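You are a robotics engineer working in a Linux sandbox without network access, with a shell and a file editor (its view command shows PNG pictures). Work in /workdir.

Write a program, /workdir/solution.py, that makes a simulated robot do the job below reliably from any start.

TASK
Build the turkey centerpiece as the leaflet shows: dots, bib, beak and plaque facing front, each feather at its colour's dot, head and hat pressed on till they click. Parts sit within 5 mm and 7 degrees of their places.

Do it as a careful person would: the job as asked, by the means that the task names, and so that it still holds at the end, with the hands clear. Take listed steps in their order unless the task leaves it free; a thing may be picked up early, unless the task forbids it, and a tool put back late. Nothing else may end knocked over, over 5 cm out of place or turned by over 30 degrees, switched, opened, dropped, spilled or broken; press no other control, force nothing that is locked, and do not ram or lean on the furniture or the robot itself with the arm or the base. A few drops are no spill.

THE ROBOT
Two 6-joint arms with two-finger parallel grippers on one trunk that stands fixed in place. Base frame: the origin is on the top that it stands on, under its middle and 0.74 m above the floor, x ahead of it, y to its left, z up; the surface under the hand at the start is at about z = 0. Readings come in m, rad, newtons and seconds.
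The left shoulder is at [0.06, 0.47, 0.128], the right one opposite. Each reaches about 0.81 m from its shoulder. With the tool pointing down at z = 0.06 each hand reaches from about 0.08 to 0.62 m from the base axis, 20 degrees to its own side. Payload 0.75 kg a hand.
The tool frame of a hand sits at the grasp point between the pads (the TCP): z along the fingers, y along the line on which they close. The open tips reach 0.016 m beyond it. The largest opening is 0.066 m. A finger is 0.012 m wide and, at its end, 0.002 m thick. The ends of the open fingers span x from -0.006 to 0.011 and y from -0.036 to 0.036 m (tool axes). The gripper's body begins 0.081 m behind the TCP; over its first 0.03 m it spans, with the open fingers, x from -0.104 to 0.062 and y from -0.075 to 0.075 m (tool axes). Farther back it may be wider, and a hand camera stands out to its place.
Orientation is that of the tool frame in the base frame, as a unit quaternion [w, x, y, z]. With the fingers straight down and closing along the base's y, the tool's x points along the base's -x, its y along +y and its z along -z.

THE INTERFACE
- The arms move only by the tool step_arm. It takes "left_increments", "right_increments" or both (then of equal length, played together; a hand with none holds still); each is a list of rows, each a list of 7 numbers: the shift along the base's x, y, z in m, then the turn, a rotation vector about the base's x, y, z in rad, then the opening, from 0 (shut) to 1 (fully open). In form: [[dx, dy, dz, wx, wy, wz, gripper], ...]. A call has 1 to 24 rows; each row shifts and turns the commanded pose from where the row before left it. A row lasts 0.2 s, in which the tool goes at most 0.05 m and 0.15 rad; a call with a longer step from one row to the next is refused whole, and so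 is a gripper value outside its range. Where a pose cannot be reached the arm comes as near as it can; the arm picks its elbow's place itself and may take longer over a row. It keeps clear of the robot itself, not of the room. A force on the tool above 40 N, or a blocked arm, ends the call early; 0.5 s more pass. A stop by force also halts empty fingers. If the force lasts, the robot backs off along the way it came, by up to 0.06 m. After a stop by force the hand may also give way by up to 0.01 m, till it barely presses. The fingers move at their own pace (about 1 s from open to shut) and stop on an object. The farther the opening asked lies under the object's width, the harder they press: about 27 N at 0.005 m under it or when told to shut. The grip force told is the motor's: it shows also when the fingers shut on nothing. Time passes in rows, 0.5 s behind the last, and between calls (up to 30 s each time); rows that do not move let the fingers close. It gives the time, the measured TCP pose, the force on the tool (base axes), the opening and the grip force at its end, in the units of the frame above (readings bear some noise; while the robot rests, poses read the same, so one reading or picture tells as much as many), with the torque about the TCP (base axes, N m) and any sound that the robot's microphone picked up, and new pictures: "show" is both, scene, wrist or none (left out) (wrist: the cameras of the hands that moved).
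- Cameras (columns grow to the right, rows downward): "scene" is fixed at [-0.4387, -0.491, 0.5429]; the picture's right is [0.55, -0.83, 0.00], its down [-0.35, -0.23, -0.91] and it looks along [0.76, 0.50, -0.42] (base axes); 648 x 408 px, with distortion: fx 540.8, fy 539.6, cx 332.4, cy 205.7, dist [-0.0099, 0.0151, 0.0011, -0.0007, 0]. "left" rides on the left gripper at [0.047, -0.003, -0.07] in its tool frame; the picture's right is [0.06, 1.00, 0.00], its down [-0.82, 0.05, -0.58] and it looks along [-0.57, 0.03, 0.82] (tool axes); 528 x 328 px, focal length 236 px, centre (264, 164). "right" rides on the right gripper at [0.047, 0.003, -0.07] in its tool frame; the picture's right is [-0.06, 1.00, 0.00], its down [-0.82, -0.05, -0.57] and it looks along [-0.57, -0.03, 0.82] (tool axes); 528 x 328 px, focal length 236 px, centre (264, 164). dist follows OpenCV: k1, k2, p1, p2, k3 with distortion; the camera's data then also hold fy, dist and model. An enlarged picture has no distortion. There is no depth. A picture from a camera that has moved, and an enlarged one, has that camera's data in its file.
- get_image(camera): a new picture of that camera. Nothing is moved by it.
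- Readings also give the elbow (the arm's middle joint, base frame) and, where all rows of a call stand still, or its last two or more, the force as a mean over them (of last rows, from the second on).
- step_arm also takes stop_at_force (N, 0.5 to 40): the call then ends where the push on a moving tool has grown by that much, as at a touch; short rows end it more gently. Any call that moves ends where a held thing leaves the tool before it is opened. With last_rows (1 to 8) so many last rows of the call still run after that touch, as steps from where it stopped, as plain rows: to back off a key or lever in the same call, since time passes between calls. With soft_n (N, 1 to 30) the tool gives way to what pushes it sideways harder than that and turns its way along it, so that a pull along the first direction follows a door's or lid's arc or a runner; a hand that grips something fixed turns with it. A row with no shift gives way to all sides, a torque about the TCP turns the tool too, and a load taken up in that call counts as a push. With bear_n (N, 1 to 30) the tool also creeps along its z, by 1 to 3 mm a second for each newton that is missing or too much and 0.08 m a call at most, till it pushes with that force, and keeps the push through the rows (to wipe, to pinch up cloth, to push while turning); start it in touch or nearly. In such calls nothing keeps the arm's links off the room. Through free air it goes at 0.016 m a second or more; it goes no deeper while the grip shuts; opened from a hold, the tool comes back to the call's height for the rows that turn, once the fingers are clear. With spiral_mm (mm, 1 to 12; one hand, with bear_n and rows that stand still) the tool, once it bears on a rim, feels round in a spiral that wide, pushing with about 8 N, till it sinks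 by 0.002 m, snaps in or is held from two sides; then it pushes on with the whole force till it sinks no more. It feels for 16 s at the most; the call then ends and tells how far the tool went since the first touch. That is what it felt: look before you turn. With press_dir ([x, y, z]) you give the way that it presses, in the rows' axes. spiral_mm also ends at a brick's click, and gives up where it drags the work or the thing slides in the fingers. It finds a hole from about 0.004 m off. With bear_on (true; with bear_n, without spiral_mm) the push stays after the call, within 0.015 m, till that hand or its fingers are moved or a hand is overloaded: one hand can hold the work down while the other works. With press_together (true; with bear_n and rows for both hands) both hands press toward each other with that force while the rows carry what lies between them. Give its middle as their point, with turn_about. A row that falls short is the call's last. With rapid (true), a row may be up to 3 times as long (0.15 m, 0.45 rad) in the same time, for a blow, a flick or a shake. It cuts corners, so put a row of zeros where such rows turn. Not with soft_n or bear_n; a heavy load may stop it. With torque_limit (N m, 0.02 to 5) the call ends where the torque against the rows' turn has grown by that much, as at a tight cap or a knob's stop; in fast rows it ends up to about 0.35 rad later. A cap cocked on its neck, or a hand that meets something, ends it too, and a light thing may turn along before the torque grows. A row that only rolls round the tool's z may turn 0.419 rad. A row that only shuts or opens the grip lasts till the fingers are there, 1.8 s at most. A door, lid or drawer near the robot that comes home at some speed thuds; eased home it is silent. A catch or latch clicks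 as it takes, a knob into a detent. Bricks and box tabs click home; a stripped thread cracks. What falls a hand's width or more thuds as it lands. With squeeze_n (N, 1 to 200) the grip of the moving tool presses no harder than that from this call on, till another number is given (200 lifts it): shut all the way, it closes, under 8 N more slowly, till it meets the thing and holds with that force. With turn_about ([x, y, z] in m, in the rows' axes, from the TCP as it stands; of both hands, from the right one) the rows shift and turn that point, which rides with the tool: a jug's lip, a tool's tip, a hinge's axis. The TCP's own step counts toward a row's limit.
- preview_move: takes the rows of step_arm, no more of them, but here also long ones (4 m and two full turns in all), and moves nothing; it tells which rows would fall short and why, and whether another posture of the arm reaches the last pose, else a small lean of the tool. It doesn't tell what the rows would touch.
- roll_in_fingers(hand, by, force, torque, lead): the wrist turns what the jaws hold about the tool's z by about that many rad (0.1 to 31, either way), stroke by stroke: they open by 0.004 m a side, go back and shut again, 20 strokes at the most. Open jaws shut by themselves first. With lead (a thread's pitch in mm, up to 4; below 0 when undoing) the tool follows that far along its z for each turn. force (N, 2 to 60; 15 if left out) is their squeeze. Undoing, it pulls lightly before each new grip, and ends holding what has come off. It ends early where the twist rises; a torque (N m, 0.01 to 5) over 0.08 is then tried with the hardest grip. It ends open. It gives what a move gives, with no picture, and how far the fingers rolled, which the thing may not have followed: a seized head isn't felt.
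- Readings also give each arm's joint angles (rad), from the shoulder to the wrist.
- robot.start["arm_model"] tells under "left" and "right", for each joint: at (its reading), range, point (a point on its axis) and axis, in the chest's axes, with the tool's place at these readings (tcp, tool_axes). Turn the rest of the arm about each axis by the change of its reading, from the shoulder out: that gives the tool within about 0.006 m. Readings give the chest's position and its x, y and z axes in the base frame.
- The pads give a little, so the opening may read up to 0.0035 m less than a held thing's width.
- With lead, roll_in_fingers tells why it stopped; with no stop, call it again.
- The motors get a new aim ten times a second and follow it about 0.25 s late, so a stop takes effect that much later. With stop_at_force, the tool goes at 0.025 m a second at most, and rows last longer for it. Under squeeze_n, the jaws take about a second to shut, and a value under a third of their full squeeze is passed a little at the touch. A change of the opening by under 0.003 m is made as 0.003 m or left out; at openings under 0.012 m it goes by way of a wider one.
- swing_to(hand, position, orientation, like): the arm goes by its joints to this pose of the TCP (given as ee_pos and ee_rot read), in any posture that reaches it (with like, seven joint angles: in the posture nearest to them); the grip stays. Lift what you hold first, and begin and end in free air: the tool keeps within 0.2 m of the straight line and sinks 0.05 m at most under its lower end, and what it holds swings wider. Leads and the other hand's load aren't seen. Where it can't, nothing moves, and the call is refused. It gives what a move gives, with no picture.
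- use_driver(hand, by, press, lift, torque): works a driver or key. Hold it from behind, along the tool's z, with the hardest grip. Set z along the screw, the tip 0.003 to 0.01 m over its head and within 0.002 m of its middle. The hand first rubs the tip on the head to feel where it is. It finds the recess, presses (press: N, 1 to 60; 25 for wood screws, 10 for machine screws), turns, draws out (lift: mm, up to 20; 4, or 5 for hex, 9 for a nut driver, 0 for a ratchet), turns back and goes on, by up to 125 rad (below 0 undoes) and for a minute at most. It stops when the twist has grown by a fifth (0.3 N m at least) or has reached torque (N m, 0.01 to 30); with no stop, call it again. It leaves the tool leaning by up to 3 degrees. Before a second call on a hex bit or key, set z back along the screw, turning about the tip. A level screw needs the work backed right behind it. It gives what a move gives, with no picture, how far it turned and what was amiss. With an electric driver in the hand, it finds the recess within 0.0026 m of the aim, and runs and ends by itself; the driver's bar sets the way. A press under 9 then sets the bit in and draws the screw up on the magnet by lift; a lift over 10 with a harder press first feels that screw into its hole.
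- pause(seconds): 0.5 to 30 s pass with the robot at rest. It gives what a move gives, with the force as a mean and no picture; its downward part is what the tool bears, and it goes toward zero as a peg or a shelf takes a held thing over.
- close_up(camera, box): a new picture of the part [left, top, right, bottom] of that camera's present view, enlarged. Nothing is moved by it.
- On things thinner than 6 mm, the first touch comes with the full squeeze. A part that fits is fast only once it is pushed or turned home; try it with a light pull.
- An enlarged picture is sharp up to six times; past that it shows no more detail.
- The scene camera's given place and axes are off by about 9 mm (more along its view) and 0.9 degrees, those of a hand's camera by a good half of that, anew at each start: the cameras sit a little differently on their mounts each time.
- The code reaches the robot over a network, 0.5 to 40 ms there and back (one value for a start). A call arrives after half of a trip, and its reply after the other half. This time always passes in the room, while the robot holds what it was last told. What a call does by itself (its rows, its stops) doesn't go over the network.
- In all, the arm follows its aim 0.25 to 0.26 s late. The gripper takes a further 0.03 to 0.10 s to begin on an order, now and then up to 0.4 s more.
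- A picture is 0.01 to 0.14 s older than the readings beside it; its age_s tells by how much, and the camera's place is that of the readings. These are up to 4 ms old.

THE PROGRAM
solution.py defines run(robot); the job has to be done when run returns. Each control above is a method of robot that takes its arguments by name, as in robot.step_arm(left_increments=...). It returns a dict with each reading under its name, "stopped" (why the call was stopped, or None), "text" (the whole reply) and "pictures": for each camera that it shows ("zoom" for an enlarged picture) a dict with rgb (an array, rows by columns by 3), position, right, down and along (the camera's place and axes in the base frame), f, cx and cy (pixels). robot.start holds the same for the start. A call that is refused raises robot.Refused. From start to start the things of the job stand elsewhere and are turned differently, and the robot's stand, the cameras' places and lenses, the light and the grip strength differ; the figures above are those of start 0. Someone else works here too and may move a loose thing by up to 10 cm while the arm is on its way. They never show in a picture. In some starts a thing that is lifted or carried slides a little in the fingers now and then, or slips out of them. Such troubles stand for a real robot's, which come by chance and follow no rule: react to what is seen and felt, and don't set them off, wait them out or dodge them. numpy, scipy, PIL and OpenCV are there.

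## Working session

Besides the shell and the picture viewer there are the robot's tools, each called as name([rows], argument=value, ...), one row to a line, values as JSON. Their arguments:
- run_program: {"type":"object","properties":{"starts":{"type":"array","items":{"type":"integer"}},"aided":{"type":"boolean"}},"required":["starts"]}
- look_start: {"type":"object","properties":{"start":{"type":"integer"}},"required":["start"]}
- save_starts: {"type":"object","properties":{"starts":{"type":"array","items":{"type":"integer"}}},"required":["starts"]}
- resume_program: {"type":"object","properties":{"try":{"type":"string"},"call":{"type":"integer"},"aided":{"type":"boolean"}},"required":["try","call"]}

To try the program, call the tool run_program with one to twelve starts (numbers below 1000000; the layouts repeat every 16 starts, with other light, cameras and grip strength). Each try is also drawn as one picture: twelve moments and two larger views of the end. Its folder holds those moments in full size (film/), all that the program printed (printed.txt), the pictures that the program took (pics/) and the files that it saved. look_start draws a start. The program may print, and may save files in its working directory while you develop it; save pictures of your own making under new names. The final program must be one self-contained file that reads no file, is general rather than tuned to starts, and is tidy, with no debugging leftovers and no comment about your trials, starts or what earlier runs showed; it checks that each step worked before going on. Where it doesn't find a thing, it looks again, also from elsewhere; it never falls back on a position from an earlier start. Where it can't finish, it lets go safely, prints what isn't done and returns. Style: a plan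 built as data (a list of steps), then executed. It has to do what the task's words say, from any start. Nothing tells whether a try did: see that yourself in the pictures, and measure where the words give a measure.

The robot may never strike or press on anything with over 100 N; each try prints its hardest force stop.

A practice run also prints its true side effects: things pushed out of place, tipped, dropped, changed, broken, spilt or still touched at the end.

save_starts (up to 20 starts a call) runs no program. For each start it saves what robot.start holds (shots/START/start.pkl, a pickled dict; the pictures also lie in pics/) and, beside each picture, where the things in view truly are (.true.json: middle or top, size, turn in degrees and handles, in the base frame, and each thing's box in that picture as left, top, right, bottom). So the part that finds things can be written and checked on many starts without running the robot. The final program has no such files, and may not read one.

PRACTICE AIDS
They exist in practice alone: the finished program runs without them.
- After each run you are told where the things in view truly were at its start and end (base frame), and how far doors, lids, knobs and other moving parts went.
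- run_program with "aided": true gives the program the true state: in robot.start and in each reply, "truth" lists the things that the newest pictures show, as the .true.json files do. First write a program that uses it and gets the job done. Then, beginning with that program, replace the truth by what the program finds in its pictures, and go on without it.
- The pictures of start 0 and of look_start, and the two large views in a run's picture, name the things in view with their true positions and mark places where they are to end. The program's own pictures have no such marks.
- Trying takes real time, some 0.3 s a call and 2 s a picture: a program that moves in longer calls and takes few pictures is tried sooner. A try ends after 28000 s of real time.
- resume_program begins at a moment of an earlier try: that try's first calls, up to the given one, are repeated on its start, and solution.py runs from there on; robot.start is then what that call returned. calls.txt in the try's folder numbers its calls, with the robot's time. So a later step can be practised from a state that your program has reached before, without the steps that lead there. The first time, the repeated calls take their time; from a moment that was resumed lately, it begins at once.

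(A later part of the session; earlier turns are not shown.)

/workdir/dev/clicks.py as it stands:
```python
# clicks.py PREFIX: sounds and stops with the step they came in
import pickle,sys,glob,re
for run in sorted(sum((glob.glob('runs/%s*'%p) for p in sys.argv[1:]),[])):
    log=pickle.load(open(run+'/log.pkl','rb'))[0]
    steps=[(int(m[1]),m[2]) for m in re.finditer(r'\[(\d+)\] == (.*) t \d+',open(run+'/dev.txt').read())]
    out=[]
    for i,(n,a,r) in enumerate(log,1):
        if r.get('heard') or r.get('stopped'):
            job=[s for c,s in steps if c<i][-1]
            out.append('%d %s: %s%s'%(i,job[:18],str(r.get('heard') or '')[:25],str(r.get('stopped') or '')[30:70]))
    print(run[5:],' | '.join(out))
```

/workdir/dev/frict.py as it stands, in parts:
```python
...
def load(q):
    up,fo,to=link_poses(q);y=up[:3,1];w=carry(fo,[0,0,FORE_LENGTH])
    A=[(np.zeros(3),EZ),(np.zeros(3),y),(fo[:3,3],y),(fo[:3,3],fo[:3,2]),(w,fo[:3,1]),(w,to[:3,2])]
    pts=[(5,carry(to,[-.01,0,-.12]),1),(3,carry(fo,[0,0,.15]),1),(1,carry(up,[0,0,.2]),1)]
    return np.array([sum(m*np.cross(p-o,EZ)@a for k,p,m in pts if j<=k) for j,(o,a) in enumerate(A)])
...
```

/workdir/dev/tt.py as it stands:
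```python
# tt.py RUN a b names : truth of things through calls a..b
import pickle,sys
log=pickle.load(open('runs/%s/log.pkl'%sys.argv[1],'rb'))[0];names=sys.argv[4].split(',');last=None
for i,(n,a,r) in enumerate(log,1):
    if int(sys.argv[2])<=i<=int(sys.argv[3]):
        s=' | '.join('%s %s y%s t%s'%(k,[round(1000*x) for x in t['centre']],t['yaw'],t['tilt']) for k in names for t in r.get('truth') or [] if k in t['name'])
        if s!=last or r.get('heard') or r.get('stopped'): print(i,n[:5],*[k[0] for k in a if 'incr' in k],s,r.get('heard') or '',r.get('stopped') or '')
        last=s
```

View /workdir/pics/a.png

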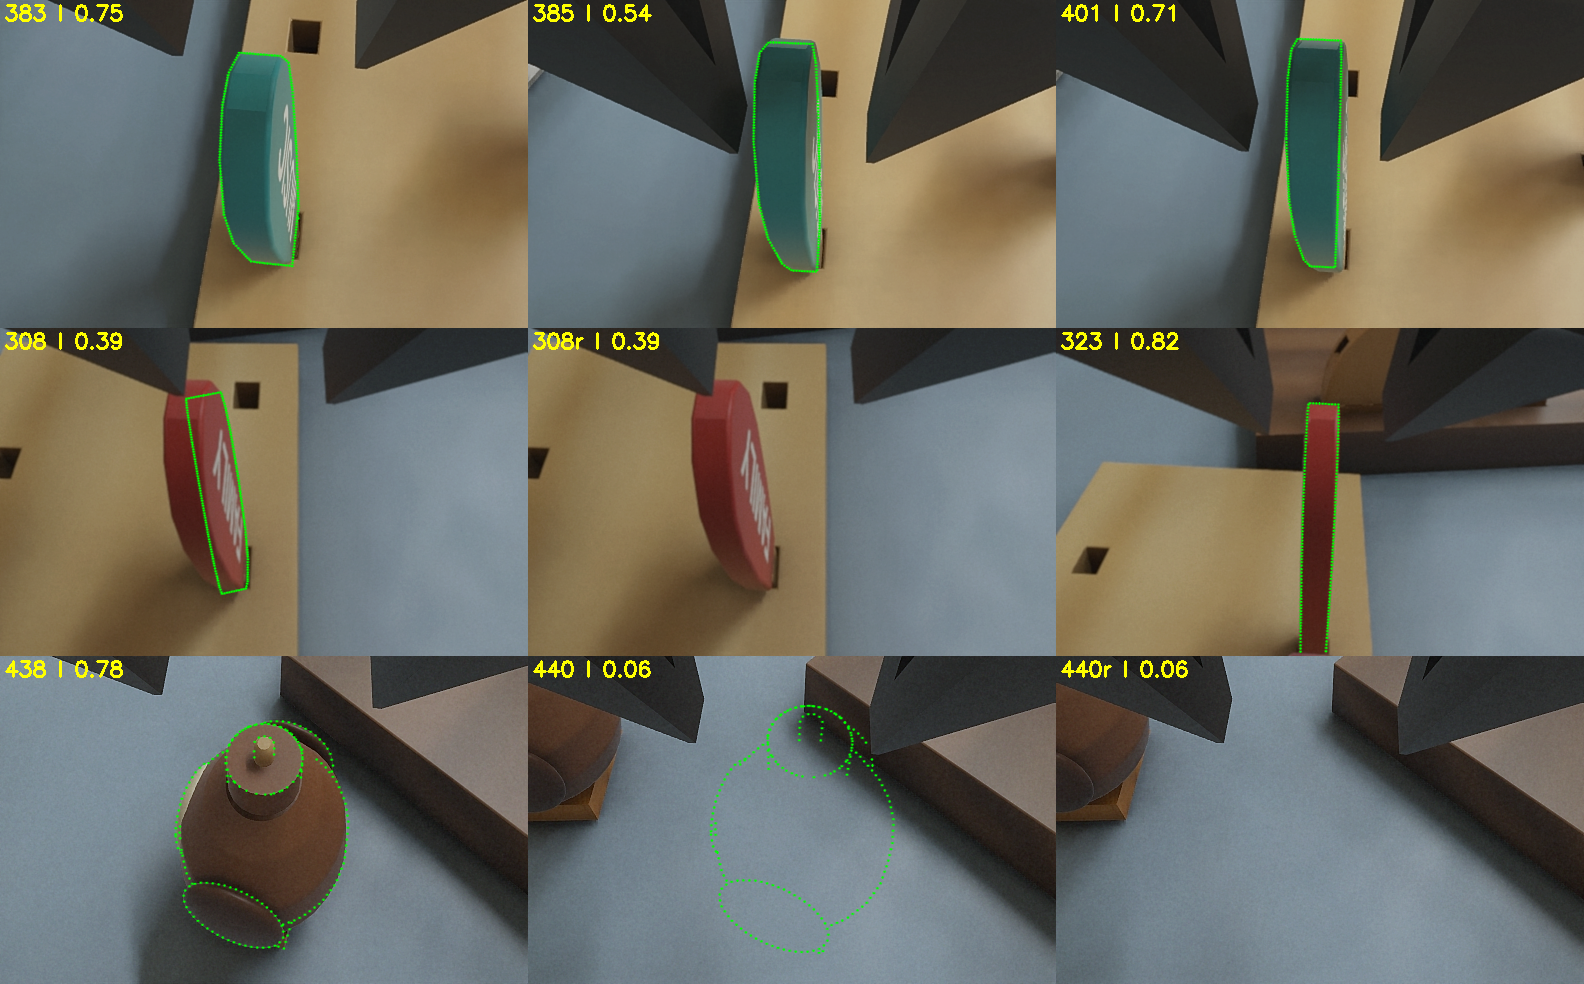

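run_program(starts=[19,20,21,22,23,24,25,26,27,28], aided=true)

```text
start 19: the program ran to its end; ended at 932 s after 441 calls; force stops 0; side effects: none; picture: runs/025_start19/film.png
truly, at the start (base frame, m): turkey plinth middle [0.385, -0.014, 0.016], turned -147.0 degrees; tail fan middle [0.484, -0.274, 0.041], turned -53.0 degrees; purple feather middle [0.335, 0.385, 0.066], turned -88.0 degrees; red feather middle [0.246, 0.351, 0.066], turned -88.0 degrees; orange feather middle [0.242, 0.475, 0.066], turned -88.0 degrees; yellow feather middle [0.337, 0.323, 0.066], turned -88.0 degrees; green feather middle [0.248, 0.289, 0.066], turned -88.0 degrees; teal feather middle [0.333, 0.447, 0.066], turned -88.0 degrees; pink feather middle [0.244, 0.413, 0.066], turned -88.0 degrees; turkey body middle [0.127, 0.042, 0.045], turned 53.0 degrees; thanks plaque middle [0.224, -0.174, 0.018], turned -85.0 degrees; turkey head middle [0.27, -0.331, 0.021], turned -95.0 degrees; pilgrim hat middle [0.383, -0.369, 0.014], turned -119.0 degrees; feather holder middle [0.29, 0.384, 0.013], turned -88.0 degrees; turkey leaflet middle [0.537, 0.367, 0.133], turned -90.0 degrees; yellow tempera bottle middle [0.735, -0.4, 0.071], turned 0.0 degrees
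truly, at the end (base frame, m): turkey plinth middle [0.312, 0.05, 0.016], turned 28.0 degrees; tail fan middle [0.262, 0.142, 0.029], turned 25.0 degrees; purple feather middle [0.335, 0.385, 0.066], turned -88.0 degrees; red feather middle [0.246, 0.351, 0.066], turned -88.0 degrees; orange feather middle [0.242, 0.475, 0.066], turned -88.0 degrees; yellow feather middle [0.337, 0.324, 0.066], turned -89.0 degrees; green feather middle [0.248, 0.289, 0.066], turned -88.0 degrees; teal feather middle [0.333, 0.447, 0.066], turned -88.0 degrees; pink feather middle [0.244, 0.413, 0.066], turned -88.0 degrees; turkey body middle [0.127, 0.042, 0.045], turned 53.0 degrees; thanks plaque middle [0.224, -0.174, 0.018], turned -85.0 degrees; turkey head middle [0.27, -0.331, 0.021], turned -95.0 degrees; pilgrim hat middle [0.383, -0.369, 0.014], turned -119.0 degrees; turkey leaflet middle [0.537, 0.367, 0.133], turned -90.0 degrees; feather holder middle [0.29, 0.384, 0.013], turned -88.0 degrees
Setback at 'put the yellow feather in at its dot': the yellow feather does not go into its place.
Setback at 'put the yellow feather in at its dot': the yellow feather does not go into its place.
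Setback at 'put the yellow feather in at its dot': the yellow feather does not go into its place.
Setback at 'put the yellow feather in at its dot': the yellow feather does not go into its place.
Setback at 'put the yellow feather in at its dot': the yellow feather does not go into its place.
Setback at 'put the yellow feather in at its dot': the yellow feather does not go into its place.
Not done: put the yellow feather in at its dot; put the green feather in at its dot; put the orange feather in at its dot; put the red feather in at its dot; put the purple feather in at its dot; put the teal feather in at its dot; put the pink feather in at its dot; stand the body in the plinth; set the head on; press the head home; set the hat on; press the hat home; stand the plaque in the plinth; look the turkey over
BAD **fan 58.8/-3/121 **yel 241.8/63/0 **gre 198.0/64/-20 **ora 398.0/64/-20 **red 287.4/64/-40 **pur 352.0/64/-60 **tea 320.7/64/-40 **pin 298.1/64/-60 **bod 187.4/25/0 **hea 392.0/-123/0 **hat 445.6/0/0 **pla 207.8/-113/0

start 20: the program ran to its end; ended at 1598 s after 714 calls; force stops 0; side effects: none; picture: runs/025_start20/film.png
truly, at the start (base frame, m): turkey plinth middle [0.335, 0.112, 0.016], turned 172.0 degrees; tail fan middle [0.481, -0.148, 0.041], turned -102.0 degrees; purple feather middle [0.39, 0.432, 0.066], turned -54.0 degrees; red feather middle [0.335, 0.354, 0.066], turned -54.0 degrees; orange feather middle [0.262, 0.454, 0.066], turned -54.0 degrees; yellow feather middle [0.426, 0.382, 0.066], turned -54.0 degrees; green feather middle [0.371, 0.304, 0.066], turned -54.0 degrees; teal feather middle [0.353, 0.482, 0.066], turned -54.0 degrees; pink feather middle [0.298, 0.404, 0.066], turned -54.0 degrees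; turkey body middle [0.062, -0.241, 0.045], turned 121.0 degrees; thanks plaque middle [0.18, -0.232, 0.018], turned -70.0 degrees; turkey head middle [0.416, -0.259, 0.021], turned -114.0 degrees; pilgrim hat middle [0.385, -0.401, 0.014], turned 175.0 degrees; feather holder middle [0.353, 0.405, 0.013], turned -54.0 degrees; turkey leaflet middle [0.646, 0.317, 0.133], turned -92.0 degrees
truly, at the end (base frame, m): turkey plinth middle [0.311, 0.05, 0.016], turned 35.0 degrees; tail fan middle [0.278, 0.095, 0.062], turned 35.0 degrees; purple feather middle [0.204, 0.043, 0.087], turned -145.0 degrees; red feather middle [0.223, 0.056, 0.115], turned -145.0 degrees; orange feather middle [0.248, 0.074, 0.133], turned -145.0 degrees; yellow feather middle [0.28, 0.096, 0.14], turned 35.0 degrees; green feather middle [0.309, 0.117, 0.133], turned 35.0 degrees; teal feather middle [0.334, 0.134, 0.115], turned 35.0 degrees; pink feather middle [0.352, 0.148, 0.087], turned 35.0 degrees; turkey body middle [0.312, 0.048, 0.066], turned 36.0 degrees; thanks plaque middle [0.345, 0.001, 0.039], turned 35.0 degrees; turkey head middle [0.315, 0.044, 0.126], turned 36.0 degrees; pilgrim hat middle [0.312, 0.048, 0.154], turned 167.0 degrees; feather holder middle [0.352, 0.406, 0.013], turned -54.0 degrees; turkey leaflet middle [0.646, 0.317, 0.133], turned -92.0 degrees
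Setback at 'stand the body in the plinth': the body is not where it was.
The turkey is built.
OK fan 1.2/0/0 yel 1.2/0/3 gre 1.8/0/3 ora 2.8/0/3 red 2.9/0/3 pur 3.2/0/3 tea 1.3/0/3 pin 1.8/0/3 bod 0.6/1/0 hea 0.4/1/0 hat 0.4/0/0 pla 0.4/0/0

start 21: the program ran to its end; ended at 2273 s after 971 calls; force stops 0; side effects: none; picture: runs/025_start21/film.png
truly, at the start (base frame, m): turkey plinth middle [0.275, 0.09, 0.016], turned 163.0 degrees; tail fan middle [0.472, -0.252, 0.041], turned -112.0 degrees; purple feather middle [0.374, 0.336, 0.066], turned -99.0 degrees; red feather middle [0.281, 0.32, 0.066], turned -99.0 degrees; orange feather middle [0.3, 0.442, 0.066], turned -99.0 degrees; yellow feather middle [0.365, 0.275, 0.066], turned -99.0 degrees; green feather middle [0.271, 0.258, 0.066], turned -99.0 degrees; teal feather middle [0.384, 0.397, 0.066], turned -99.0 degrees; pink feather middle [0.291, 0.381, 0.066], turned -99.0 degrees; turkey body middle [0.101, -0.091, 0.045], turned 137.0 degrees; thanks plaque middle [0.279, -0.153, 0.018], turned -86.0 degrees; turkey head middle [0.336, -0.214, 0.021], turned -87.0 degrees; pilgrim hat middle [0.435, -0.417, 0.014], turned 27.0 degrees; feather holder middle [0.33, 0.343, 0.013], turned -99.0 degrees; turkey leaflet middle [0.664, 0.428, 0.133], turned -93.0 degrees
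truly, at the end (base frame, m): turkey plinth middle [0.314, 0.05, 0.016], turned 36.0 degrees; tail fan middle [0.281, 0.095, 0.062], turned 36.0 degrees; purple feather middle [0.206, 0.044, 0.087], turned -144.0 degrees; red feather middle [0.225, 0.056, 0.115], turned -144.0 degrees; orange feather middle [0.25, 0.074, 0.133], turned -144.0 degrees; yellow feather middle [0.282, 0.097, 0.14], turned 36.0 degrees; green feather middle [0.311, 0.118, 0.133], turned 36.0 degrees; teal feather middle [0.336, 0.136, 0.115], turned 36.0 degrees; pink feather middle [0.354, 0.149, 0.087], turned 36.0 degrees; turkey body middle [0.314, 0.049, 0.066], turned 36.0 degrees; thanks plaque middle [0.279, -0.153, 0.018], turned -86.0 degrees; turkey head middle [0.228, -0.047, 0.02], turned -178.0 degrees; pilgrim hat middle [0.435, -0.417, 0.014], turned 27.0 degrees; feather holder middle [0.331, 0.343, 0.013], turned -99.0 degrees; turkey leaflet middle [0.664, 0.428, 0.133], turned -93.0 degrees
Setback at 'set the head on': the head is gone from its place.
Setback at 'set the head on': the head is nowhere to be seen.
Setback at 'set the head on': the head is nowhere to be seen.
Setback at 'set the head on': the head is nowhere to be seen.
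Setback at 'set the head on': the head is nowhere to be seen.
Setback at 'set the head on': the head is nowhere to be seen.
Not done: set the head on; press the head home; set the hat on; press the hat home; stand the plaque in the plinth; look the turkey over
BAD fan 0.3/0/0 yel 2.0/0/3 gre 2.6/0/3 ora 2.8/0/3 red 2.9/0/3 pur 3.6/0/3 tea 2.6/0/3 pin 2.3/0/3 bod 1.7/0/0 **hea 166.6/146/101 **hat 500.5/0/0 **pla 171.0/-122/0

start 22: the program ran to its end; ended at 1446 s after 660 calls; force stops 0; side effects: none; picture: runs/025_start22/film.png
truly, at the start (base frame, m): turkey plinth middle [0.232, -0.06, 0.016], turned 77.0 degrees; tail fan middle [0.467, -0.275, 0.041], turned -121.0 degrees; purple feather middle [0.284, 0.232, 0.066], turned -79.0 degrees; red feather middle [0.202, 0.185, 0.066], turned -79.0 degrees; orange feather middle [0.178, 0.306, 0.066], turned -79.0 degrees; yellow feather middle [0.296, 0.171, 0.066], turned -79.0 degrees; green feather middle [0.214, 0.124, 0.066], turned -79.0 degrees; teal feather middle [0.272, 0.293, 0.066], turned -79.0 degrees; pink feather middle [0.19, 0.246, 0.066], turned -79.0 degrees; turkey body middle [0.067, -0.124, 0.045], turned 23.0 degrees; thanks plaque middle [0.195, -0.292, 0.018], turned -79.0 degrees; turkey head middle [0.275, -0.402, 0.021], turned -108.0 degrees; pilgrim hat middle [0.392, -0.414, 0.014], turned -21.0 degrees; feather holder middle [0.24, 0.224, 0.013], turned -79.0 degrees; turkey leaflet middle [0.548, 0.352, 0.133], turned -82.0 degrees
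truly, at the end (base frame, m): turkey plinth middle [0.223, -0.013, 0.016], turned 20.0 degrees; tail fan middle [0.203, 0.04, 0.062], turned 20.0 degrees; purple feather middle [0.118, 0.008, 0.087], turned -160.0 degrees; red feather middle [0.139, 0.016, 0.115], turned -160.0 degrees; orange feather middle [0.168, 0.027, 0.133], turned -160.0 degrees; yellow feather middle [0.205, 0.041, 0.14], turned 20.0 degrees; green feather middle [0.238, 0.053, 0.133], turned 20.0 degrees; teal feather middle [0.267, 0.064, 0.115], turned 20.0 degrees; pink feather middle [0.288, 0.072, 0.087], turned 20.0 degrees; turkey body middle [0.224, -0.015, 0.066], turned 21.0 degrees; thanks plaque middle [0.244, -0.069, 0.039], turned 20.0 degrees; turkey head middle [0.225, -0.019, 0.126], turned 20.0 degrees; pilgrim hat middle [0.224, -0.014, 0.154], turned -126.0 degrees; turkey leaflet middle [0.548, 0.352, 0.133], turned -82.0 degrees
Setback at 'stand the body in the plinth': the right arm was stopped: stopped in row 6 (right hand): the held thing left the tool; the commanded pose is now the measured one.
The turkey is built.
OK fan 0.9/0/0 yel 1.9/0/3 gre 1.9/0/3 ora 3.0/0/3 red 3.2/0/3 pur 3.0/0/3 tea 2.3/0/3 pin 2.5/0/3 bod 0.6/1/0 hea 0.7/0/0 hat 0.9/0/0 pla 0.6/0/0

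start 23: the program ran to its end; ended at 1513 s after 674 calls; force stops 0; side effects: none; picture: runs/025_start23/film.png
truly, at the start (base frame, m): turkey plinth middle [0.359, 0.048, 0.016], turned 80.0 degrees; tail fan middle [0.485, -0.281, 0.041], turned -57.0 degrees; purple feather middle [0.326, 0.332, 0.066], turned -87.0 degrees; red feather middle [0.238, 0.296, 0.066], turned -87.0 degrees; orange feather middle [0.231, 0.419, 0.066], turned -87.0 degrees; yellow feather middle [0.329, 0.27, 0.066], turned -87.0 degrees; green feather middle [0.241, 0.234, 0.066], turned -87.0 degrees; teal feather middle [0.322, 0.394, 0.066], turned -87.0 degrees; pink feather middle [0.234, 0.357, 0.066], turned -87.0 degrees; turkey body middle [0.436, -0.131, 0.045], turned -143.0 degrees; thanks plaque middle [0.097, -0.174, 0.018], turned -94.0 degrees; turkey head middle [0.395, -0.252, 0.021], turned -8.0 degrees; feather holder middle [0.281, 0.329, 0.013], turned -87.0 degrees; yellow tempera bottle middle [0.685, -0.45, 0.071], turned 0.0 degrees; brown tempera bottle middle [0.705, -0.54, 0.071], turned 0.0 degrees; turkey leaflet middle [0.62, 0.316, 0.133], turned -88.0 degrees
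truly, at the end (base frame, m): turkey plinth middle [0.315, 0.049, 0.016], turned 35.0 degrees; tail fan middle [0.283, 0.095, 0.062], turned 35.0 degrees; purple feather middle [0.208, 0.044, 0.087], turned -145.0 degrees; red feather middle [0.227, 0.056, 0.115], turned -145.0 degrees; orange feather middle [0.252, 0.073, 0.133], turned -145.0 degrees; yellow feather middle [0.285, 0.096, 0.14], turned 35.0 degrees; green feather middle [0.314, 0.116, 0.133], turned 35.0 degrees; teal feather middle [0.339, 0.134, 0.115], turned 35.0 degrees; pink feather middle [0.358, 0.146, 0.087], turned 35.0 degrees; turkey body middle [0.317, 0.047, 0.066], turned 35.0 degrees; thanks plaque middle [0.35, 0.0, 0.039], turned 35.0 degrees; turkey head middle [0.32, 0.043, 0.126], turned 34.0 degrees; pilgrim hat middle [0.317, 0.047, 0.154], turned -161.0 degrees; feather holder middle [0.281, 0.329, 0.013], turned -87.0 degrees; turkey leaflet middle [0.62, 0.316, 0.133], turned -88.0 degrees; yellow tempera bottle middle [0.685, -0.45, 0.071], turned 0.0 degrees
Setback at 'set the hat on': the hat is not where it was.
The turkey is built.
OK fan 0.2/0/0 yel 2.5/0/3 gre 2.6/0/3 ora 2.8/0/3 red 2.3/0/3 pur 2.5/0/3 tea 2.6/0/3 pin 2.7/0/3 bod 0.8/0/0 hea 1.1/-1/0 hat 0.9/0/0 pla 0.6/0/0

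start 24: the program ran to its end; ended at 1441 s after 674 calls; force stops 0; side effects: none; picture: runs/025_start24/film.png
truly, at the start (base frame, m): turkey plinth middle [0.262, 0.149, 0.016], turned 2.0 degrees; tail fan middle [0.365, -0.26, 0.041], turned -80.0 degrees; purple feather middle [0.396, 0.469, 0.066], turned -61.0 degrees; red feather middle [0.332, 0.398, 0.066], turned -61.0 degrees; orange feather middle [0.272, 0.507, 0.066], turned -61.0 degrees; yellow feather middle [0.425, 0.414, 0.066], turned -61.0 degrees; green feather middle [0.362, 0.344, 0.066], turned -61.0 degrees; teal feather middle [0.366, 0.523, 0.066], turned -61.0 degrees; pink feather middle [0.302, 0.452, 0.066], turned -61.0 degrees; turkey body middle [0.49, -0.011, 0.045], turned -4.0 degrees; thanks plaque middle [0.178, -0.153, 0.018], turned -54.0 degrees; turkey head middle [0.267, -0.194, 0.021], turned -114.0 degrees; pilgrim hat middle [0.165, -0.368, 0.014], turned -115.0 degrees; feather holder middle [0.356, 0.447, 0.013], turned -61.0 degrees; turkey leaflet middle [0.626, 0.44, 0.133], turned -78.0 degrees
truly, at the end (base frame, m): turkey plinth middle [0.312, 0.043, 0.016], turned 31.0 degrees; tail fan middle [0.283, 0.091, 0.062], turned 31.0 degrees; purple feather middle [0.205, 0.044, 0.087], turned -149.0 degrees; red feather middle [0.224, 0.056, 0.115], turned -149.0 degrees; orange feather middle [0.251, 0.072, 0.133], turned -149.0 degrees; yellow feather middle [0.285, 0.092, 0.14], turned 31.0 degrees; green feather middle [0.315, 0.11, 0.133], turned 31.0 degrees; teal feather middle [0.341, 0.127, 0.115], turned 31.0 degrees; pink feather middle [0.361, 0.138, 0.087], turned 31.0 degrees; turkey body middle [0.313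, 0.041, 0.066], turned 31.0 degrees; thanks plaque middle [0.343, -0.008, 0.039], turned 31.0 degrees; turkey head middle [0.315, 0.037, 0.126], turned 31.0 degrees; pilgrim hat middle [0.313, 0.041, 0.155], turned 87.0 degrees; feather holder middle [0.355, 0.447, 0.013], turned -61.0 degrees; turkey leaflet middle [0.626, 0.44, 0.133], turned -78.0 degrees
The turkey is built.
OK fan 0.2/0/0 yel 2.2/0/3 gre 2.1/0/3 ora 2.3/0/3 red 2.9/0/3 pur 2.7/0/3 tea 2.5/0/3 pin 2.5/0/3 bod 0.5/0/0 hea 0.6/0/1 hat 1.1/0/1 pla 0.4/0/0

start 25: the program ran to its end; ended at 1484 s after 682 calls; force stops 0; side effects: none; picture: runs/025_start25/film.png
truly, at the start (base frame, m): turkey plinth middle [0.196, -0.021, 0.016], turned 152.0 degrees; tail fan middle [0.46, -0.201, 0.041], turned -126.0 degrees; purple feather middle [0.446, 0.264, 0.066], turned -87.0 degrees; red feather middle [0.358, 0.229, 0.066], turned -87.0 degrees; orange feather middle [0.352, 0.353, 0.066], turned -87.0 degrees; yellow feather middle [0.45, 0.202, 0.066], turned -87.0 degrees; green feather middle [0.361, 0.167, 0.066], turned -87.0 degrees; teal feather middle [0.443, 0.326, 0.066], turned -87.0 degrees; pink feather middle [0.355, 0.291, 0.066], turned -87.0 degrees; turkey body middle [0.192, -0.19, 0.045], turned -78.0 degrees; thanks plaque middle [0.084, -0.301, 0.018], turned -56.0 degrees; turkey head middle [0.207, -0.266, 0.021], turned -69.0 degrees; pilgrim hat middle [0.298, -0.354, 0.014], turned 129.0 degrees; feather holder middle [0.402, 0.262, 0.013], turned -87.0 degrees; turkey leaflet middle [0.618, 0.199, 0.133], turned -87.0 degrees
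truly, at the end (base frame, m): turkey plinth middle [0.252, 0.015, 0.016], turned 29.0 degrees; tail fan middle [0.225, 0.064, 0.062], turned 29.0 degrees; purple feather middle [0.145, 0.02, 0.087], turned -151.0 degrees; red feather middle [0.165, 0.031, 0.115], turned -151.0 degrees; orange feather middle [0.192, 0.046, 0.133], turned -151.0 degrees; yellow feather middle [0.222, 0.063, 0.14], turned 29.0 degrees; green feather middle [0.257, 0.082, 0.133], turned 29.0 degrees; teal feather middle [0.284, 0.097, 0.115], turned 29.0 degrees; pink feather middle [0.304, 0.108, 0.087], turned 29.0 degrees; turkey body middle [0.253, 0.013, 0.066], turned 29.0 degrees; thanks plaque middle [0.281, -0.037, 0.039], turned 29.0 degrees; turkey head middle [0.255, 0.009, 0.126], turned 29.0 degrees; pilgrim hat middle [0.253, 0.013, 0.154], turned -1.0 degrees; feather holder middle [0.401, 0.262, 0.013], turned -87.0 degrees; yellow tempera bottle middle [0.685, -0.45, 0.071], turned 0.0 degrees; brown tempera bottle middle [0.705, -0.54, 0.071], turned 0.0 degrees
The turkey is built.
OK fan 0.2/0/0 yel 3.1/0/3 gre 1.8/0/3 ora 2.4/0/3 red 2.5/0/3 pur 2.7/0/3 tea 1.9/0/3 pin 2.2/0/3 bod 0.5/0/0 hea 0.4/0/1 hat 0.3/0/1 pla 0.5/0/0

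start 26: the program ran to its end; ended at 1454 s after 655 calls; force stops 0; side effects: none; picture: runs/025_start26/film.png
truly, at the start (base frame, m): turkey plinth middle [0.299, -0.017, 0.016], turned 54.0 degrees; tail fan middle [0.505, -0.274, 0.041], turned -109.0 degrees; purple feather middle [0.271, 0.317, 0.066], turned -64.0 degrees; red feather middle [0.203, 0.25, 0.066], turned -64.0 degrees; yellow feather middle [0.298, 0.261, 0.066], turned -64.0 degrees; green feather middle [0.231, 0.194, 0.066], turned -64.0 degrees; teal feather middle [0.243, 0.373, 0.066], turned -64.0 degrees; pink feather middle [0.176, 0.305, 0.066], turned -64.0 degrees; turkey body middle [0.078, -0.308, 0.045], turned 72.0 degrees; thanks plaque middle [0.298, -0.366, 0.018], turned -82.0 degrees; turkey head middle [0.372, -0.34, 0.021], turned -174.0 degrees; pilgrim hat middle [0.346, -0.526, 0.014], turned -58.0 degrees; feather holder middle [0.23, 0.297, 0.013], turned -64.0 degrees; turkey leaflet middle [0.567, 0.354, 0.133], turned -87.0 degrees; red tempera bottle middle [0.755, -0.41, 0.071], turned 0.0 degrees
truly, at the end (base frame, m): turkey plinth middle [0.307, 0.052, 0.016], turned 32.0 degrees; tail fan middle [0.277, 0.099, 0.062], turned 32.0 degrees; purple feather middle [0.2, 0.051, 0.087], turned -148.0 degrees; red feather middle [0.219, 0.063, 0.115], turned -148.0 degrees; orange feather middle [0.245, 0.079, 0.133], turned 32.0 degrees; yellow feather middle [0.275, 0.097, 0.14], turned 32.0 degrees; green feather middle [0.308, 0.119, 0.133], turned 32.0 degrees; teal feather middle [0.334, 0.136, 0.115], turned 32.0 degrees; pink feather middle [0.353, 0.148, 0.087], turned -148.0 degrees; turkey body middle [0.308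, 0.05, 0.066], turned 32.0 degrees; thanks plaque middle [0.338, 0.001, 0.039], turned 32.0 degrees; turkey head middle [0.31, 0.045, 0.127], turned 31.0 degrees; pilgrim hat middle [0.308, 0.048, 0.155], turned -178.0 degrees; turkey leaflet middle [0.567, 0.354, 0.133], turned -87.0 degrees; feather holder middle [0.23, 0.298, 0.013], turned -64.0 degrees
Setback at 'stand the body in the plinth': the body is not where it was.
The turkey is built.
OK fan 0.6/0/0 yel 3.4/0/3 gre 1.4/0/3 ora 3.2/0/3 red 3.0/0/3 pur 2.8/0/3 tea 1.9/0/3 pin 2.0/0/3 bod 0.6/0/0 hea 1.5/-1/2 hat 2.6/0/2 pla 0.8/0/0

start 27: the program ran to its end; ended at 1463 s after 662 calls; force stops 0; side effects: none; picture: runs/025_start27/film.png
truly, at the start (base frame, m): turkey plinth middle [0.385, 0.011, 0.016], turned -77.0 degrees; tail fan middle [0.503, -0.245, 0.041], turned -59.0 degrees; purple feather middle [0.344, 0.302, 0.066], turned -72.0 degrees; red feather middle [0.269, 0.244, 0.066], turned -72.0 degrees; orange feather middle [0.23, 0.362, 0.066], turned -72.0 degrees; yellow feather middle [0.364, 0.243, 0.066], turned -72.0 degrees; green feather middle [0.288, 0.185, 0.066], turned -72.0 degrees; teal feather middle [0.325, 0.361, 0.066], turned -72.0 degrees; pink feather middle [0.249, 0.303, 0.066], turned -72.0 degrees; turkey body middle [0.302, -0.232, 0.045], turned 175.0 degrees; thanks plaque middle [0.175, -0.262, 0.018], turned -77.0 degrees; turkey head middle [0.262, -0.351, 0.021], turned -50.0 degrees; pilgrim hat middle [0.399, -0.365, 0.014], turned 63.0 degrees; feather holder middle [0.302, 0.288, 0.013], turned -72.0 degrees; turkey leaflet middle [0.659, 0.281, 0.133], turned -88.0 degrees
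truly, at the end (base frame, m): turkey plinth middle [0.282, 0.038, 0.016], turned 25.0 degrees; tail fan middle [0.258, 0.089, 0.062], turned 25.0 degrees; purple feather middle [0.176, 0.051, 0.087], turned -155.0 degrees; red feather middle [0.196, 0.06, 0.115], turned -155.0 degrees; orange feather middle [0.224, 0.073, 0.133], turned 25.0 degrees; yellow feather middle [0.256, 0.088, 0.14], turned 25.0 degrees; green feather middle [0.292, 0.105, 0.133], turned 25.0 degrees; teal feather middle [0.32, 0.119, 0.115], turned 25.0 degrees; pink feather middle [0.34, 0.128, 0.087], turned 25.0 degrees; turkey body middle [0.283, 0.037, 0.066], turned 25.0 degrees; thanks plaque middle [0.308, -0.016, 0.039], turned 25.0 degrees; turkey head middle [0.285, 0.032, 0.126], turned 24.0 degrees; pilgrim hat middle [0.283, 0.037, 0.154], turned -20.0 degrees; feather holder middle [0.302, 0.288, 0.013], turned -72.0 degrees
The turkey is built.
OK fan 0.4/0/0 yel 2.5/0/3 gre 2.4/0/3 ora 2.7/0/3 red 2.8/0/3 pur 2.3/0/3 tea 3.1/0/3 pin 2.5/0/3 bod 1.2/0/0 hea 0.4/-1/0 hat 0.8/0/0 pla 0.7/0/0

start 28: the program ran to its end; ended at 1511 s after 688 calls; force stops 0; side effects: none; picture: runs/025_start28/film.png
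truly, at the start (base frame, m): turkey plinth middle [0.387, -0.028, 0.016], turned -103.0 degrees; tail fan middle [0.559, -0.243, 0.041], turned -93.0 degrees; purple feather middle [0.479, 0.301, 0.066], turned -83.0 degrees; red feather middle [0.393, 0.26, 0.066], turned -83.0 degrees; orange feather middle [0.379, 0.383, 0.066], turned -83.0 degrees; yellow feather middle [0.486, 0.239, 0.066], turned -83.0 degrees; green feather middle [0.4, 0.198, 0.066], turned -83.0 degrees; teal feather middle [0.472, 0.362, 0.066], turned -83.0 degrees; pink feather middle [0.386, 0.321, 0.066], turned -83.0 degrees; turkey body middle [0.246, -0.222, 0.045], turned -93.0 degrees; thanks plaque middle [0.147, -0.259, 0.018], turned -88.0 degrees; turkey head middle [0.389, -0.277, 0.021], turned -108.0 degrees; pilgrim hat middle [0.335, -0.494, 0.014], turned 51.0 degrees; feather holder middle [0.434, 0.296, 0.013], turned -83.0 degrees; turkey leaflet middle [0.668, 0.263, 0.133], turned -90.0 degrees
truly, at the end (base frame, m): turkey plinth middle [0.315, 0.053, 0.016], turned 26.0 degrees; tail fan middle [0.291, 0.103, 0.062], turned 26.0 degrees; purple feather middle [0.209, 0.064, 0.087], turned 26.0 degrees; red feather middle [0.229, 0.074, 0.115], turned -154.0 degrees; orange feather middle [0.257, 0.087, 0.133], turned 26.0 degrees; yellow feather middle [0.293, 0.104, 0.14], turned 26.0 degrees; green feather middle [0.325, 0.12, 0.133], turned 26.0 degrees; teal feather middle [0.352, 0.134, 0.115], turned 26.0 degrees; pink feather middle [0.372, 0.144, 0.087], turned 26.0 degrees; turkey body middle [0.316, 0.051, 0.066], turned 26.0 degrees; thanks plaque middle [0.341, -0.001, 0.039], turned 26.0 degrees; turkey head middle [0.318, 0.047, 0.127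], turned 25.0 degrees; pilgrim hat middle [0.315, 0.051, 0.155], turned 33.0 degrees; feather holder middle [0.434, 0.296, 0.013], turned -84.0 degrees
The turkey is built.
OK fan 0.6/0/0 yel 2.7/0/3 gre 3.3/0/3 ora 2.2/0/3 red 2.3/0/3 pur 2.1/0/3 tea 3.0/0/3 pin 2.8/0/3 bod 0.5/0/0 hea 0.8/-1/1 hat 1.4/0/1 pla 0.3/0/0
```

```bash
cd /workdir && python3 dev/clicks.py 025 | cut -c1-220; sed -n '/stand the fan/,/SETBACK/p' runs/025_start19/dev.txt | cut -c1-140 | head -32; python3 dev/tt.py 025_start19 185 250 fan | head -24
```

```text
025_start19 
025_start20 572 press the head hom: snap | 631 press the hat home: snap
025_start21 
025_start22 449 stand the body in :  the held thing left the tool; the comma | 549 press the head hom: snap | 600 press the hat home: snap
025_start23 545 press the head hom: snap | 611 press the hat home: snap
025_start24 555 press the head hom: snap | 603 set the hat on: snap
025_start25 564 press the head hom: snap | 620 press the hat home: snap
025_start26 537 press the head hom: snap | 591 press the hat home: snap
025_start27 534 press the head hom: snap | 577 set the hat on: snap
025_start28 565 press the head hom: snap | 626 press the hat home: snap
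[172] == stand the fan in the plinth t 368 cpu 26
[178]    recheck sup 0.81 [-1.2 -1.3  1.2  0.3  0.  -0.1]
[180]    recheck sup 0.70 [ 0.1  0.1 -0.2  0.1 -0.1 -0. ]
[186]  took fan right lean 30 op 17.9
[192]    cmp l sup 0.63 0.71 [-0.5 -0.7  0.7 -0.4 -0.1  0.1] 
[195]    cmp l sup 0.83 0.80 [-0.  -0.1 -0.  -0.2 -0.1 -0.1] 
[196]    cmp r sup 0.94 0.55 0.55 [-0.   0.1  0.  -0.   0.  -0.1] UNCOUNTED
[202]  insert fan IN [-0.1 -1.5  1.3  0.3 -0.5  0.1] fan [286, 99, 63] y28.0 t1
[206]    plinth sup 0.82 [ 0.5 -1.2  0.2]
[207]    cmp l sup 0.80 0.76 [-0.4  0.4  0.   0.7  0.7 -0.4] 
[207]  examine fan [-0.4  0.4  0.   0.7  0.7 -0.4] fan [286, 99, 62] y28.0 t0
[207] == put the yellow feather in at its dot t 439 cpu 27
[213]    recheck sup 0.87 [-1.3  0.8  3.6 -0.2  0.2  0.6]
[215]    recheck sup 0.91 [-0.  -0.2  0.3 -0.4 -0.1 -0.3]
[220]  took yellow feather left lean 0 op 6.8
[228]    cmp r sup 0.65 0.91 [-0.4 -0.4 -3.1  2.  -0.2  0.4] 
[232]    cmp r sup 0.79 0.91 [-0.4 -1.   0.3 -1.7  0.5  0.1] 
[233]    cmp l sup 0.83 0.62 0.62 [-0.2  0.   0.  -0.1 -0.1  0.1] 
[236]  insert feather OUT [ 0.3 -0.8 23.9 -0.7 -0.1  0.1] yellow [286, 100, 163] y28.0 t1
[239]    plinth sup 0.92 [ 0.7  0.7 -0. ]
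[241]    cmp r sup 0.80 0.91 [ 1.1  1.  -0.2 -0.  -0.7 -0.2] 
[245]    cmp r sup 0.63 0.90 [ 0.1 -0.1 -0.2  0.5  0.7  0. ] 
[246]    cmp l sup 0.86 0.66 0.66 [-0.  -0.   0.1 -0.1 -0.2 -0. ] 
[252]  insert feather OUT [-0.2 -6.3  1.6 -1.3  0.   0.1] yellow [288, 96, 141] y28.0 t1
[255]    plinth sup 1.00 [-0.9 -0.1 -0.1]
[257]    cmp r sup 0.06 0.91 [ 0.2  0.8 -0.4  1.6  0.1 -0. ] UNCOUNTED
[261]    cmp r sup 0.11 0.91 [-0.2 -0.5 -0.  -1.   0.1  0. ] UNCOUNTED
[262]    cmp l sup 0.24 0.65 0.64 [-0.4  0.2  0.8 -0.2 -0.1  0.2] UNCOUNTED
[263]    plinth sup 0.69 [ 0.8 -0.   0.1]
[263] !! SETBACK in do : the yellow feather does not go into its place
185 step_ r fan [484, -274, 41] y-53.0 t0  
187 step_ r fan [485, -274, 69] y-53.0 t0  
188 step_ r fan [326, 69, 131] y18.0 t16  
189 step_ r fan [291, 104, 97] y28.0 t14  
190 step_ r fan [294, 108, 89] y28.0 t14  
191 step_ l fan [295, 108, 90] y28.0 t14  
193 step_ l fan [295, 109, 91] y28.0 t14  
197 step_ r fan [293, 104, 85] y28.0 t15  
198 step_ r fan [291, 99, 80] y28.0 t15  
199 step_ r fan [288, 89, 74] y28.0 t15  
200 step_ r fan [285, 98, 70] y28.0 t1  
201 step_ r fan [285, 98, 66] y28.0 t1  
202 step_ r fan [286, 99, 63] y28.0 t1  
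203 step_ r fan [286, 99, 62] y28.0 t0  
249 step_ l fan [286, 99, 62] y28.0 t1  
250 step_ l fan [286, 98, 62] y28.0 t2  
```

```bash
cd /workdir && sed -n '/set the head/,/SETBACK/p' runs/025_start21/dev.txt | cut -c1-150; grep -A5 "left the tool" runs/025_start22/dev.txt | cut -c1-100
```

```text
[477] == set the head on t 1087 cpu 43
[484]    recheck sup 0.85 [-0.7  0.   1.1  0.3  0.3  0.2]
[486]    recheck sup 0.91 [ 0.3 -0.2 -0.2 -0.  -0.2  0.2]
[491]  took head right lean 20 op 35.6
[498]    cmp l sup 0.82 0.82 [ 1.2  1.5  0.1  0.1 -1.3 -0. ] 
[503]    cmp l sup 0.78 0.90 [-0.6 -0.1 -0.2 -0.1  0.7  0.1] 
[504]    cmp r sup 0.99 0.78 [ 0.   0.1  0.1  0.   0.1 -0.1] 
[504]    lined True [-0.3  2.2 20.2] head [316, 46, 146] y36.0 t0 body [315, 48, 66] y35.0 t0
[514]    cmp l sup 0.80 0.89 [ 0.1  0.7  0.4  2.3 -0.7 -0. ] 
[519]    cmp l sup 0.76 0.79 [ 0.2 -0.3 -0.5 -0.1 -0.  -0.1] 
[520]    cmp r sup 0.92 0.79 [-0.1  0.   0.1  0.1  0.1  0.1] 
[520]    lined True [-0.1  0.   6. ] head [318, 44, 131] y36.0 t2 body [314, 49, 66] y36.0 t0
[520]  insert head IN [-0.1  0.   6.   2.4 -0.8  0.1] head [318, 44, 131] y36.0 t2
[524]    plinth sup 0.75 [-0.8 -0.6 -0.1]
[525]    cmp l sup 0.74 0.22 0.23 [0. 0. 0. 0. 0. 0.] UNCOUNTED
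[531]    cmp r sup 0.60 0.19 0.16 [0. 0. 0. 0. 0. 0.] UNCOUNTED
[533]    cmp r sup 0.63 0.18 0.27 [0. 0. 0. 0. 0. 0.] UNCOUNTED
[536]    cmp r sup 0.78 0.20 0.21 [0. 0. 0. 0. 0. 0.] UNCOUNTED
[541]    cmp l sup 0.78 0.12 0.19 [0. 0. 0. 0. 0. 0.] UNCOUNTED
[541] !! SETBACK in examine : the head is gone from its place
[449] !! SETBACK in do : the right arm was stopped: stopped in row 6 (right hand): the held thing le
[458]  identify body [ 0.07 -0.12] True sup 0.60
[462]    recheck sup 0.77 [ 0.4  1.4  0.   0.3  0.1 -9.9]
[464]    recheck sup 0.76 [ 0.4  0.1  0.8 -0.  -0.1 -0.1]
[466]  took body right lean 20 op 17.8
[474]    cmp l sup 0.89 0.80 [-1.5 -2.   0.2 -0.5  0.5  0.3] 
```

```bash
cd /workdir && python3 dev/tt.py 025_start19 233 256 fan,yellow,plinth | cut -c1-150; python3 dev/tt.py 025_start21 504 526 head,body| cut -c1-150; python3 dev/tt.py 025_start22 445 452 body | cut -c1-150; cat dev/trace.py; python3 - <<'EOF'
import pickle,numpy as np
np.set_printoptions(precision=1,suppress=True,linewidth=200)
for run,side,a,b in (('025_start19','left',233,254),('025_start21','right',504,524),('025_start22','right',447,450)):
    log,T=pickle.load(open('runs/%s/log.pkl'%run,'rb'))
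    for i in range(a-1,b):
        n,a_,r=log[i];rows=a_.get(side+'_increments')
        if rows: print(i+1,len(rows),np.array(rows)[:,:3].sum(0)*1000,np.array(r[side+'_ee_pos'])*1000,'%.1f'%(r[side+'_opening']*1000),np.array(r[side+'_ft_force']))
    print()
EOF
```

```text
233 close fan [286, 99, 62] y28.0 t0 | yellow [286, 97, 171] y28.0 t1 | plinth [312, 50, 16] y28.0 t0  
234 step_ l fan [286, 99, 62] y28.0 t0 | yellow [287, 100, 168] y28.0 t0 | plinth [312, 50, 16] y28.0 t0  
235 step_ l fan [286, 99, 62] y28.0 t0 | yellow [286, 102, 165] y28.0 t1 | plinth [312, 50, 16] y28.0 t0  
236 step_ l fan [286, 99, 62] y28.0 t0 | yellow [286, 100, 163] y28.0 t1 | plinth [312, 50, 16] y28.0 t0  
237 step_ l fan [286, 99, 62] y28.0 t0 | yellow [286, 101, 173] y28.0 t0 | plinth [312, 50, 16] y28.0 t0  
238 step_ l fan [286, 99, 62] y28.0 t0 | yellow [285, 101, 174] y28.0 t1 | plinth [312, 50, 16] y28.0 t0  
240 step_ r fan [286, 99, 62] y28.0 t0 | yellow [285, 100, 175] y28.0 t1 | plinth [312, 50, 16] y28.0 t0  
242 step_ r fan [286, 99, 62] y28.0 t0 | yellow [286, 100, 175] y28.0 t1 | plinth [312, 50, 16] y28.0 t0  
243 step_ r fan [286, 99, 62] y28.0 t0 | yellow [286, 100, 176] y28.0 t1 | plinth [312, 50, 16] y28.0 t0  
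244 step_ r fan [286, 99, 62] y28.0 t0 | yellow [286, 99, 176] y28.0 t1 | plinth [312, 50, 16] y28.0 t0  
247 step_ l fan [286, 99, 62] y28.0 t0 | yellow [287, 99, 171] y28.0 t1 | plinth [312, 50, 16] y28.0 t0  
248 step_ l fan [286, 99, 62] y28.0 t0 | yellow [285, 100, 167] y28.0 t1 | plinth [312, 50, 16] y28.0 t0  
249 step_ l fan [286, 99, 62] y28.0 t1 | yellow [287, 99, 156] y28.0 t1 | plinth [312, 50, 16] y28.0 t0  
250 step_ l fan [286, 98, 62] y28.0 t2 | yellow [287, 98, 141] y28.0 t1 | plinth [312, 50, 16] y28.0 t0  
251 step_ l fan [287, 98, 62] y28.0 t3 | yellow [288, 97, 141] y28.0 t1 | plinth [312, 50, 16] y28.0 t0  
252 step_ l fan [287, 98, 62] y28.0 t3 | yellow [288, 96, 141] y28.0 t1 | plinth [312, 50, 16] y28.0 t0  
253 step_ l fan [288, 95, 73] y28.0 t1 | yellow [289, 95, 172] y28.0 t1 | plinth [312, 50, 16] y28.0 t0  
254 step_ l fan [262, 142, 29] y25.0 t121 | yellow [287, 99, 175] y28.0 t1 | plinth [312, 50, 16] y28.0 t0  
504 close head [316, 46, 146] y36.0 t0 | body [315, 48, 66] y35.0 t0  
505 step_ r head [315, 45, 139] y36.0 t0 | body [315, 48, 66] y35.0 t0  
506 step_ r head [317, 45, 134] y35.0 t1 | body [315, 49, 67] y36.0 t0  
507 step_ r head [318, 46, 136] y35.0 t1 | body [315, 49, 66] y36.0 t0  
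508 step_ r head [318, 45, 135] y36.0 t1 | body [315, 49, 66] y36.0 t0  
509 step_ r head [318, 45, 132] y36.0 t3 | body [315, 49, 67] y36.0 t1  
510 step_ r head [318, 44, 131] y36.0 t2 | body [314, 49, 66] y36.0 t0  
512 step_ r head [318, 45, 131] y36.0 t2 | body [315, 49, 67] y36.0 t0  
513 step_ l head [317, 44, 131] y36.0 t2 | body [314, 49, 67] y36.0 t0  
515 step_ l head [318, 44, 131] y36.0 t2 | body [314, 49, 67] y36.0 t0  
516 step_ l head [318, 44, 131] y36.0 t2 | body [314, 49, 66] y36.0 t0  
521 step_ r head [170, -10, 17] y12.0 t108 | body [314, 49, 66] y36.0 t0  
522 step_ r head [228, -47, 20] y-178.0 t101 | body [314, 49, 66] y36.0 t0  
445 step_ r body [67, -124, 45] y23.0 t0  
448 step_ r body [67, -124, 46] y23.0 t0  
449 step_ r body [64, -123, 45] y21.0 t0  stopped in row 6 (right hand): the held thing left the tool; the commanded pose is now the measured one
import pickle,sys,numpy as np
np.set_printoptions(precision=1,suppress=True)
run,side,name,a0,a1=sys.argv[1:6]
L,_=pickle.load(open(f'runs/{run}/log.pkl','rb'))
for i in range(int(a0),int(a1)+1):
    n,a,r=L[i-1]
    t=[t for t in r.get('truth',[]) or [] if name in t['name']]
    if 't' in r: print(i,n[:4],[k[0] for k in a if 'incr' in k],np.array(r[side+'_ee_pos'])*1000,r['t'],'op',r[side+'_opening'],t and (t[0]['centre'],t[0]['foot_top_z'],t[0]['tilt']))
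234 4 [ 0.3  2.5 -1.2] [290.7 100.2 202.5] 6.8 [ 1.9 -3.8  0.6]
235 4 [-0.3  0.1 -3.4] [289.6 102.2 198.6] 6.8 [-1.7  3.  -3.3]
236 8 [  0.4  -1.1 -10.4] [290.  101.  196.6] 6.9 [0.2 0.3 8.6]
237 6 [-0.4  0.9 19. ] [289.9 101.6 207.1] 6.8 [-0.4  2.1 -3.5]
238 4 [ 0.1 -0.4  0. ] [289.2 101.2 208.5] 6.8 [-4.3  5.2 -3.6]
247 4 [ 0.6 -0.4 -4.1] [290.6  99.6 204.8] 6.8 [-0.6  0.4 -1.1]
248 4 [-0.1  0.4 -4.4] [289.  100.3 200.4] 6.8 [-0.5  1.1 -1.4]
249 8 [  0.8  -0.1 -11.2] [290.6  99.9 190. ] 6.8 [ 0.4 -2.1  0.8]
250 11 [  0.8  -1.5 -18. ] [291.2  98.4 174.8] 6.9 [ 1.  -2.8  5.4]
251 6 [ 0.2 -1.4 -3. ] [291.5  97.9 174.8] 6.9 [ 0.6 -2.2  9.8]
252 7 [ 0.  -0.1 -3. ] [291.9  96.9 174.6] 7.0 [ 0.8 -1.7 11.6]
253 12 [ 0.4 -0.3 43. ] [292.5  96.9 206.1] 6.8 [0.3 0.  0.2]
254 4 [-1.8  3.7 -0.1] [290.6 100.1 208.6] 6.8 [-1.9  2.2 -2.7]

505 4 [ 1.5 -1.3 -5.8] [315.2  42.2 146.8] 35.6 [-3.  -5.9 -2.8]
506 4 [ 1.1  0.2 -3.8] [316.8  43.1 141.2] 35.6 [-0.1  1.1 -0.6]
507 4 [ 0.2 -0.4  0.7] [317.8  43.2 143.1] 35.6 [ 6.5 11.4  1.5]
508 4 [-0.3 -0.4 -0.2] [317.6  42.4 142.5] 35.6 [6.  8.9 2.8]
509 6 [ 0.1 -0.2 -7.5] [317.6  43.4 140. ] 35.6 [3.5 5.4 3.9]
510 5 [ 0.1 -0.8 -4.1] [317.2  42.  138.9] 35.6 [-2.6 -2.8  0.6]
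511 4 [ 0.1 -1.2 -6.2] [317.2  42.1 138.6] 35.6 [1.4 2.1 7.1]
512 4 [-0.4  1.7 11.7] [317.3  42.5 139. ] 35.6 [5.1 7.2 2.4]
521 3 [0. 0. 0.] [317.1  40.4 139.1] 52.8 [-4.3 -7.8 -2.2]
522 6 [ 2.1 -8.9 22.9] [319.5  32.8 160.4] 52.8 [-0.9 -1.1 -1.4]
523 8 [ 2.  -9.1 37.8] [321.2  23.1 198.5] 52.8 [-6.9 -8.  -6. ]

447 6 [ -0.    4.5 -22. ] [  67.4 -123.8   92.1] 35.0 [ 0.6 -2.9 -0.8]
448 3 [0. 0. 0.] [  67.6 -124.    92.1] 17.8 [ 0.1 -1.9  0.6]
449 7 [-0.1 -0.7 30.2] [  67.5 -123.6  120.9] 0.0 [ 0.6 -1.   0. ]
```

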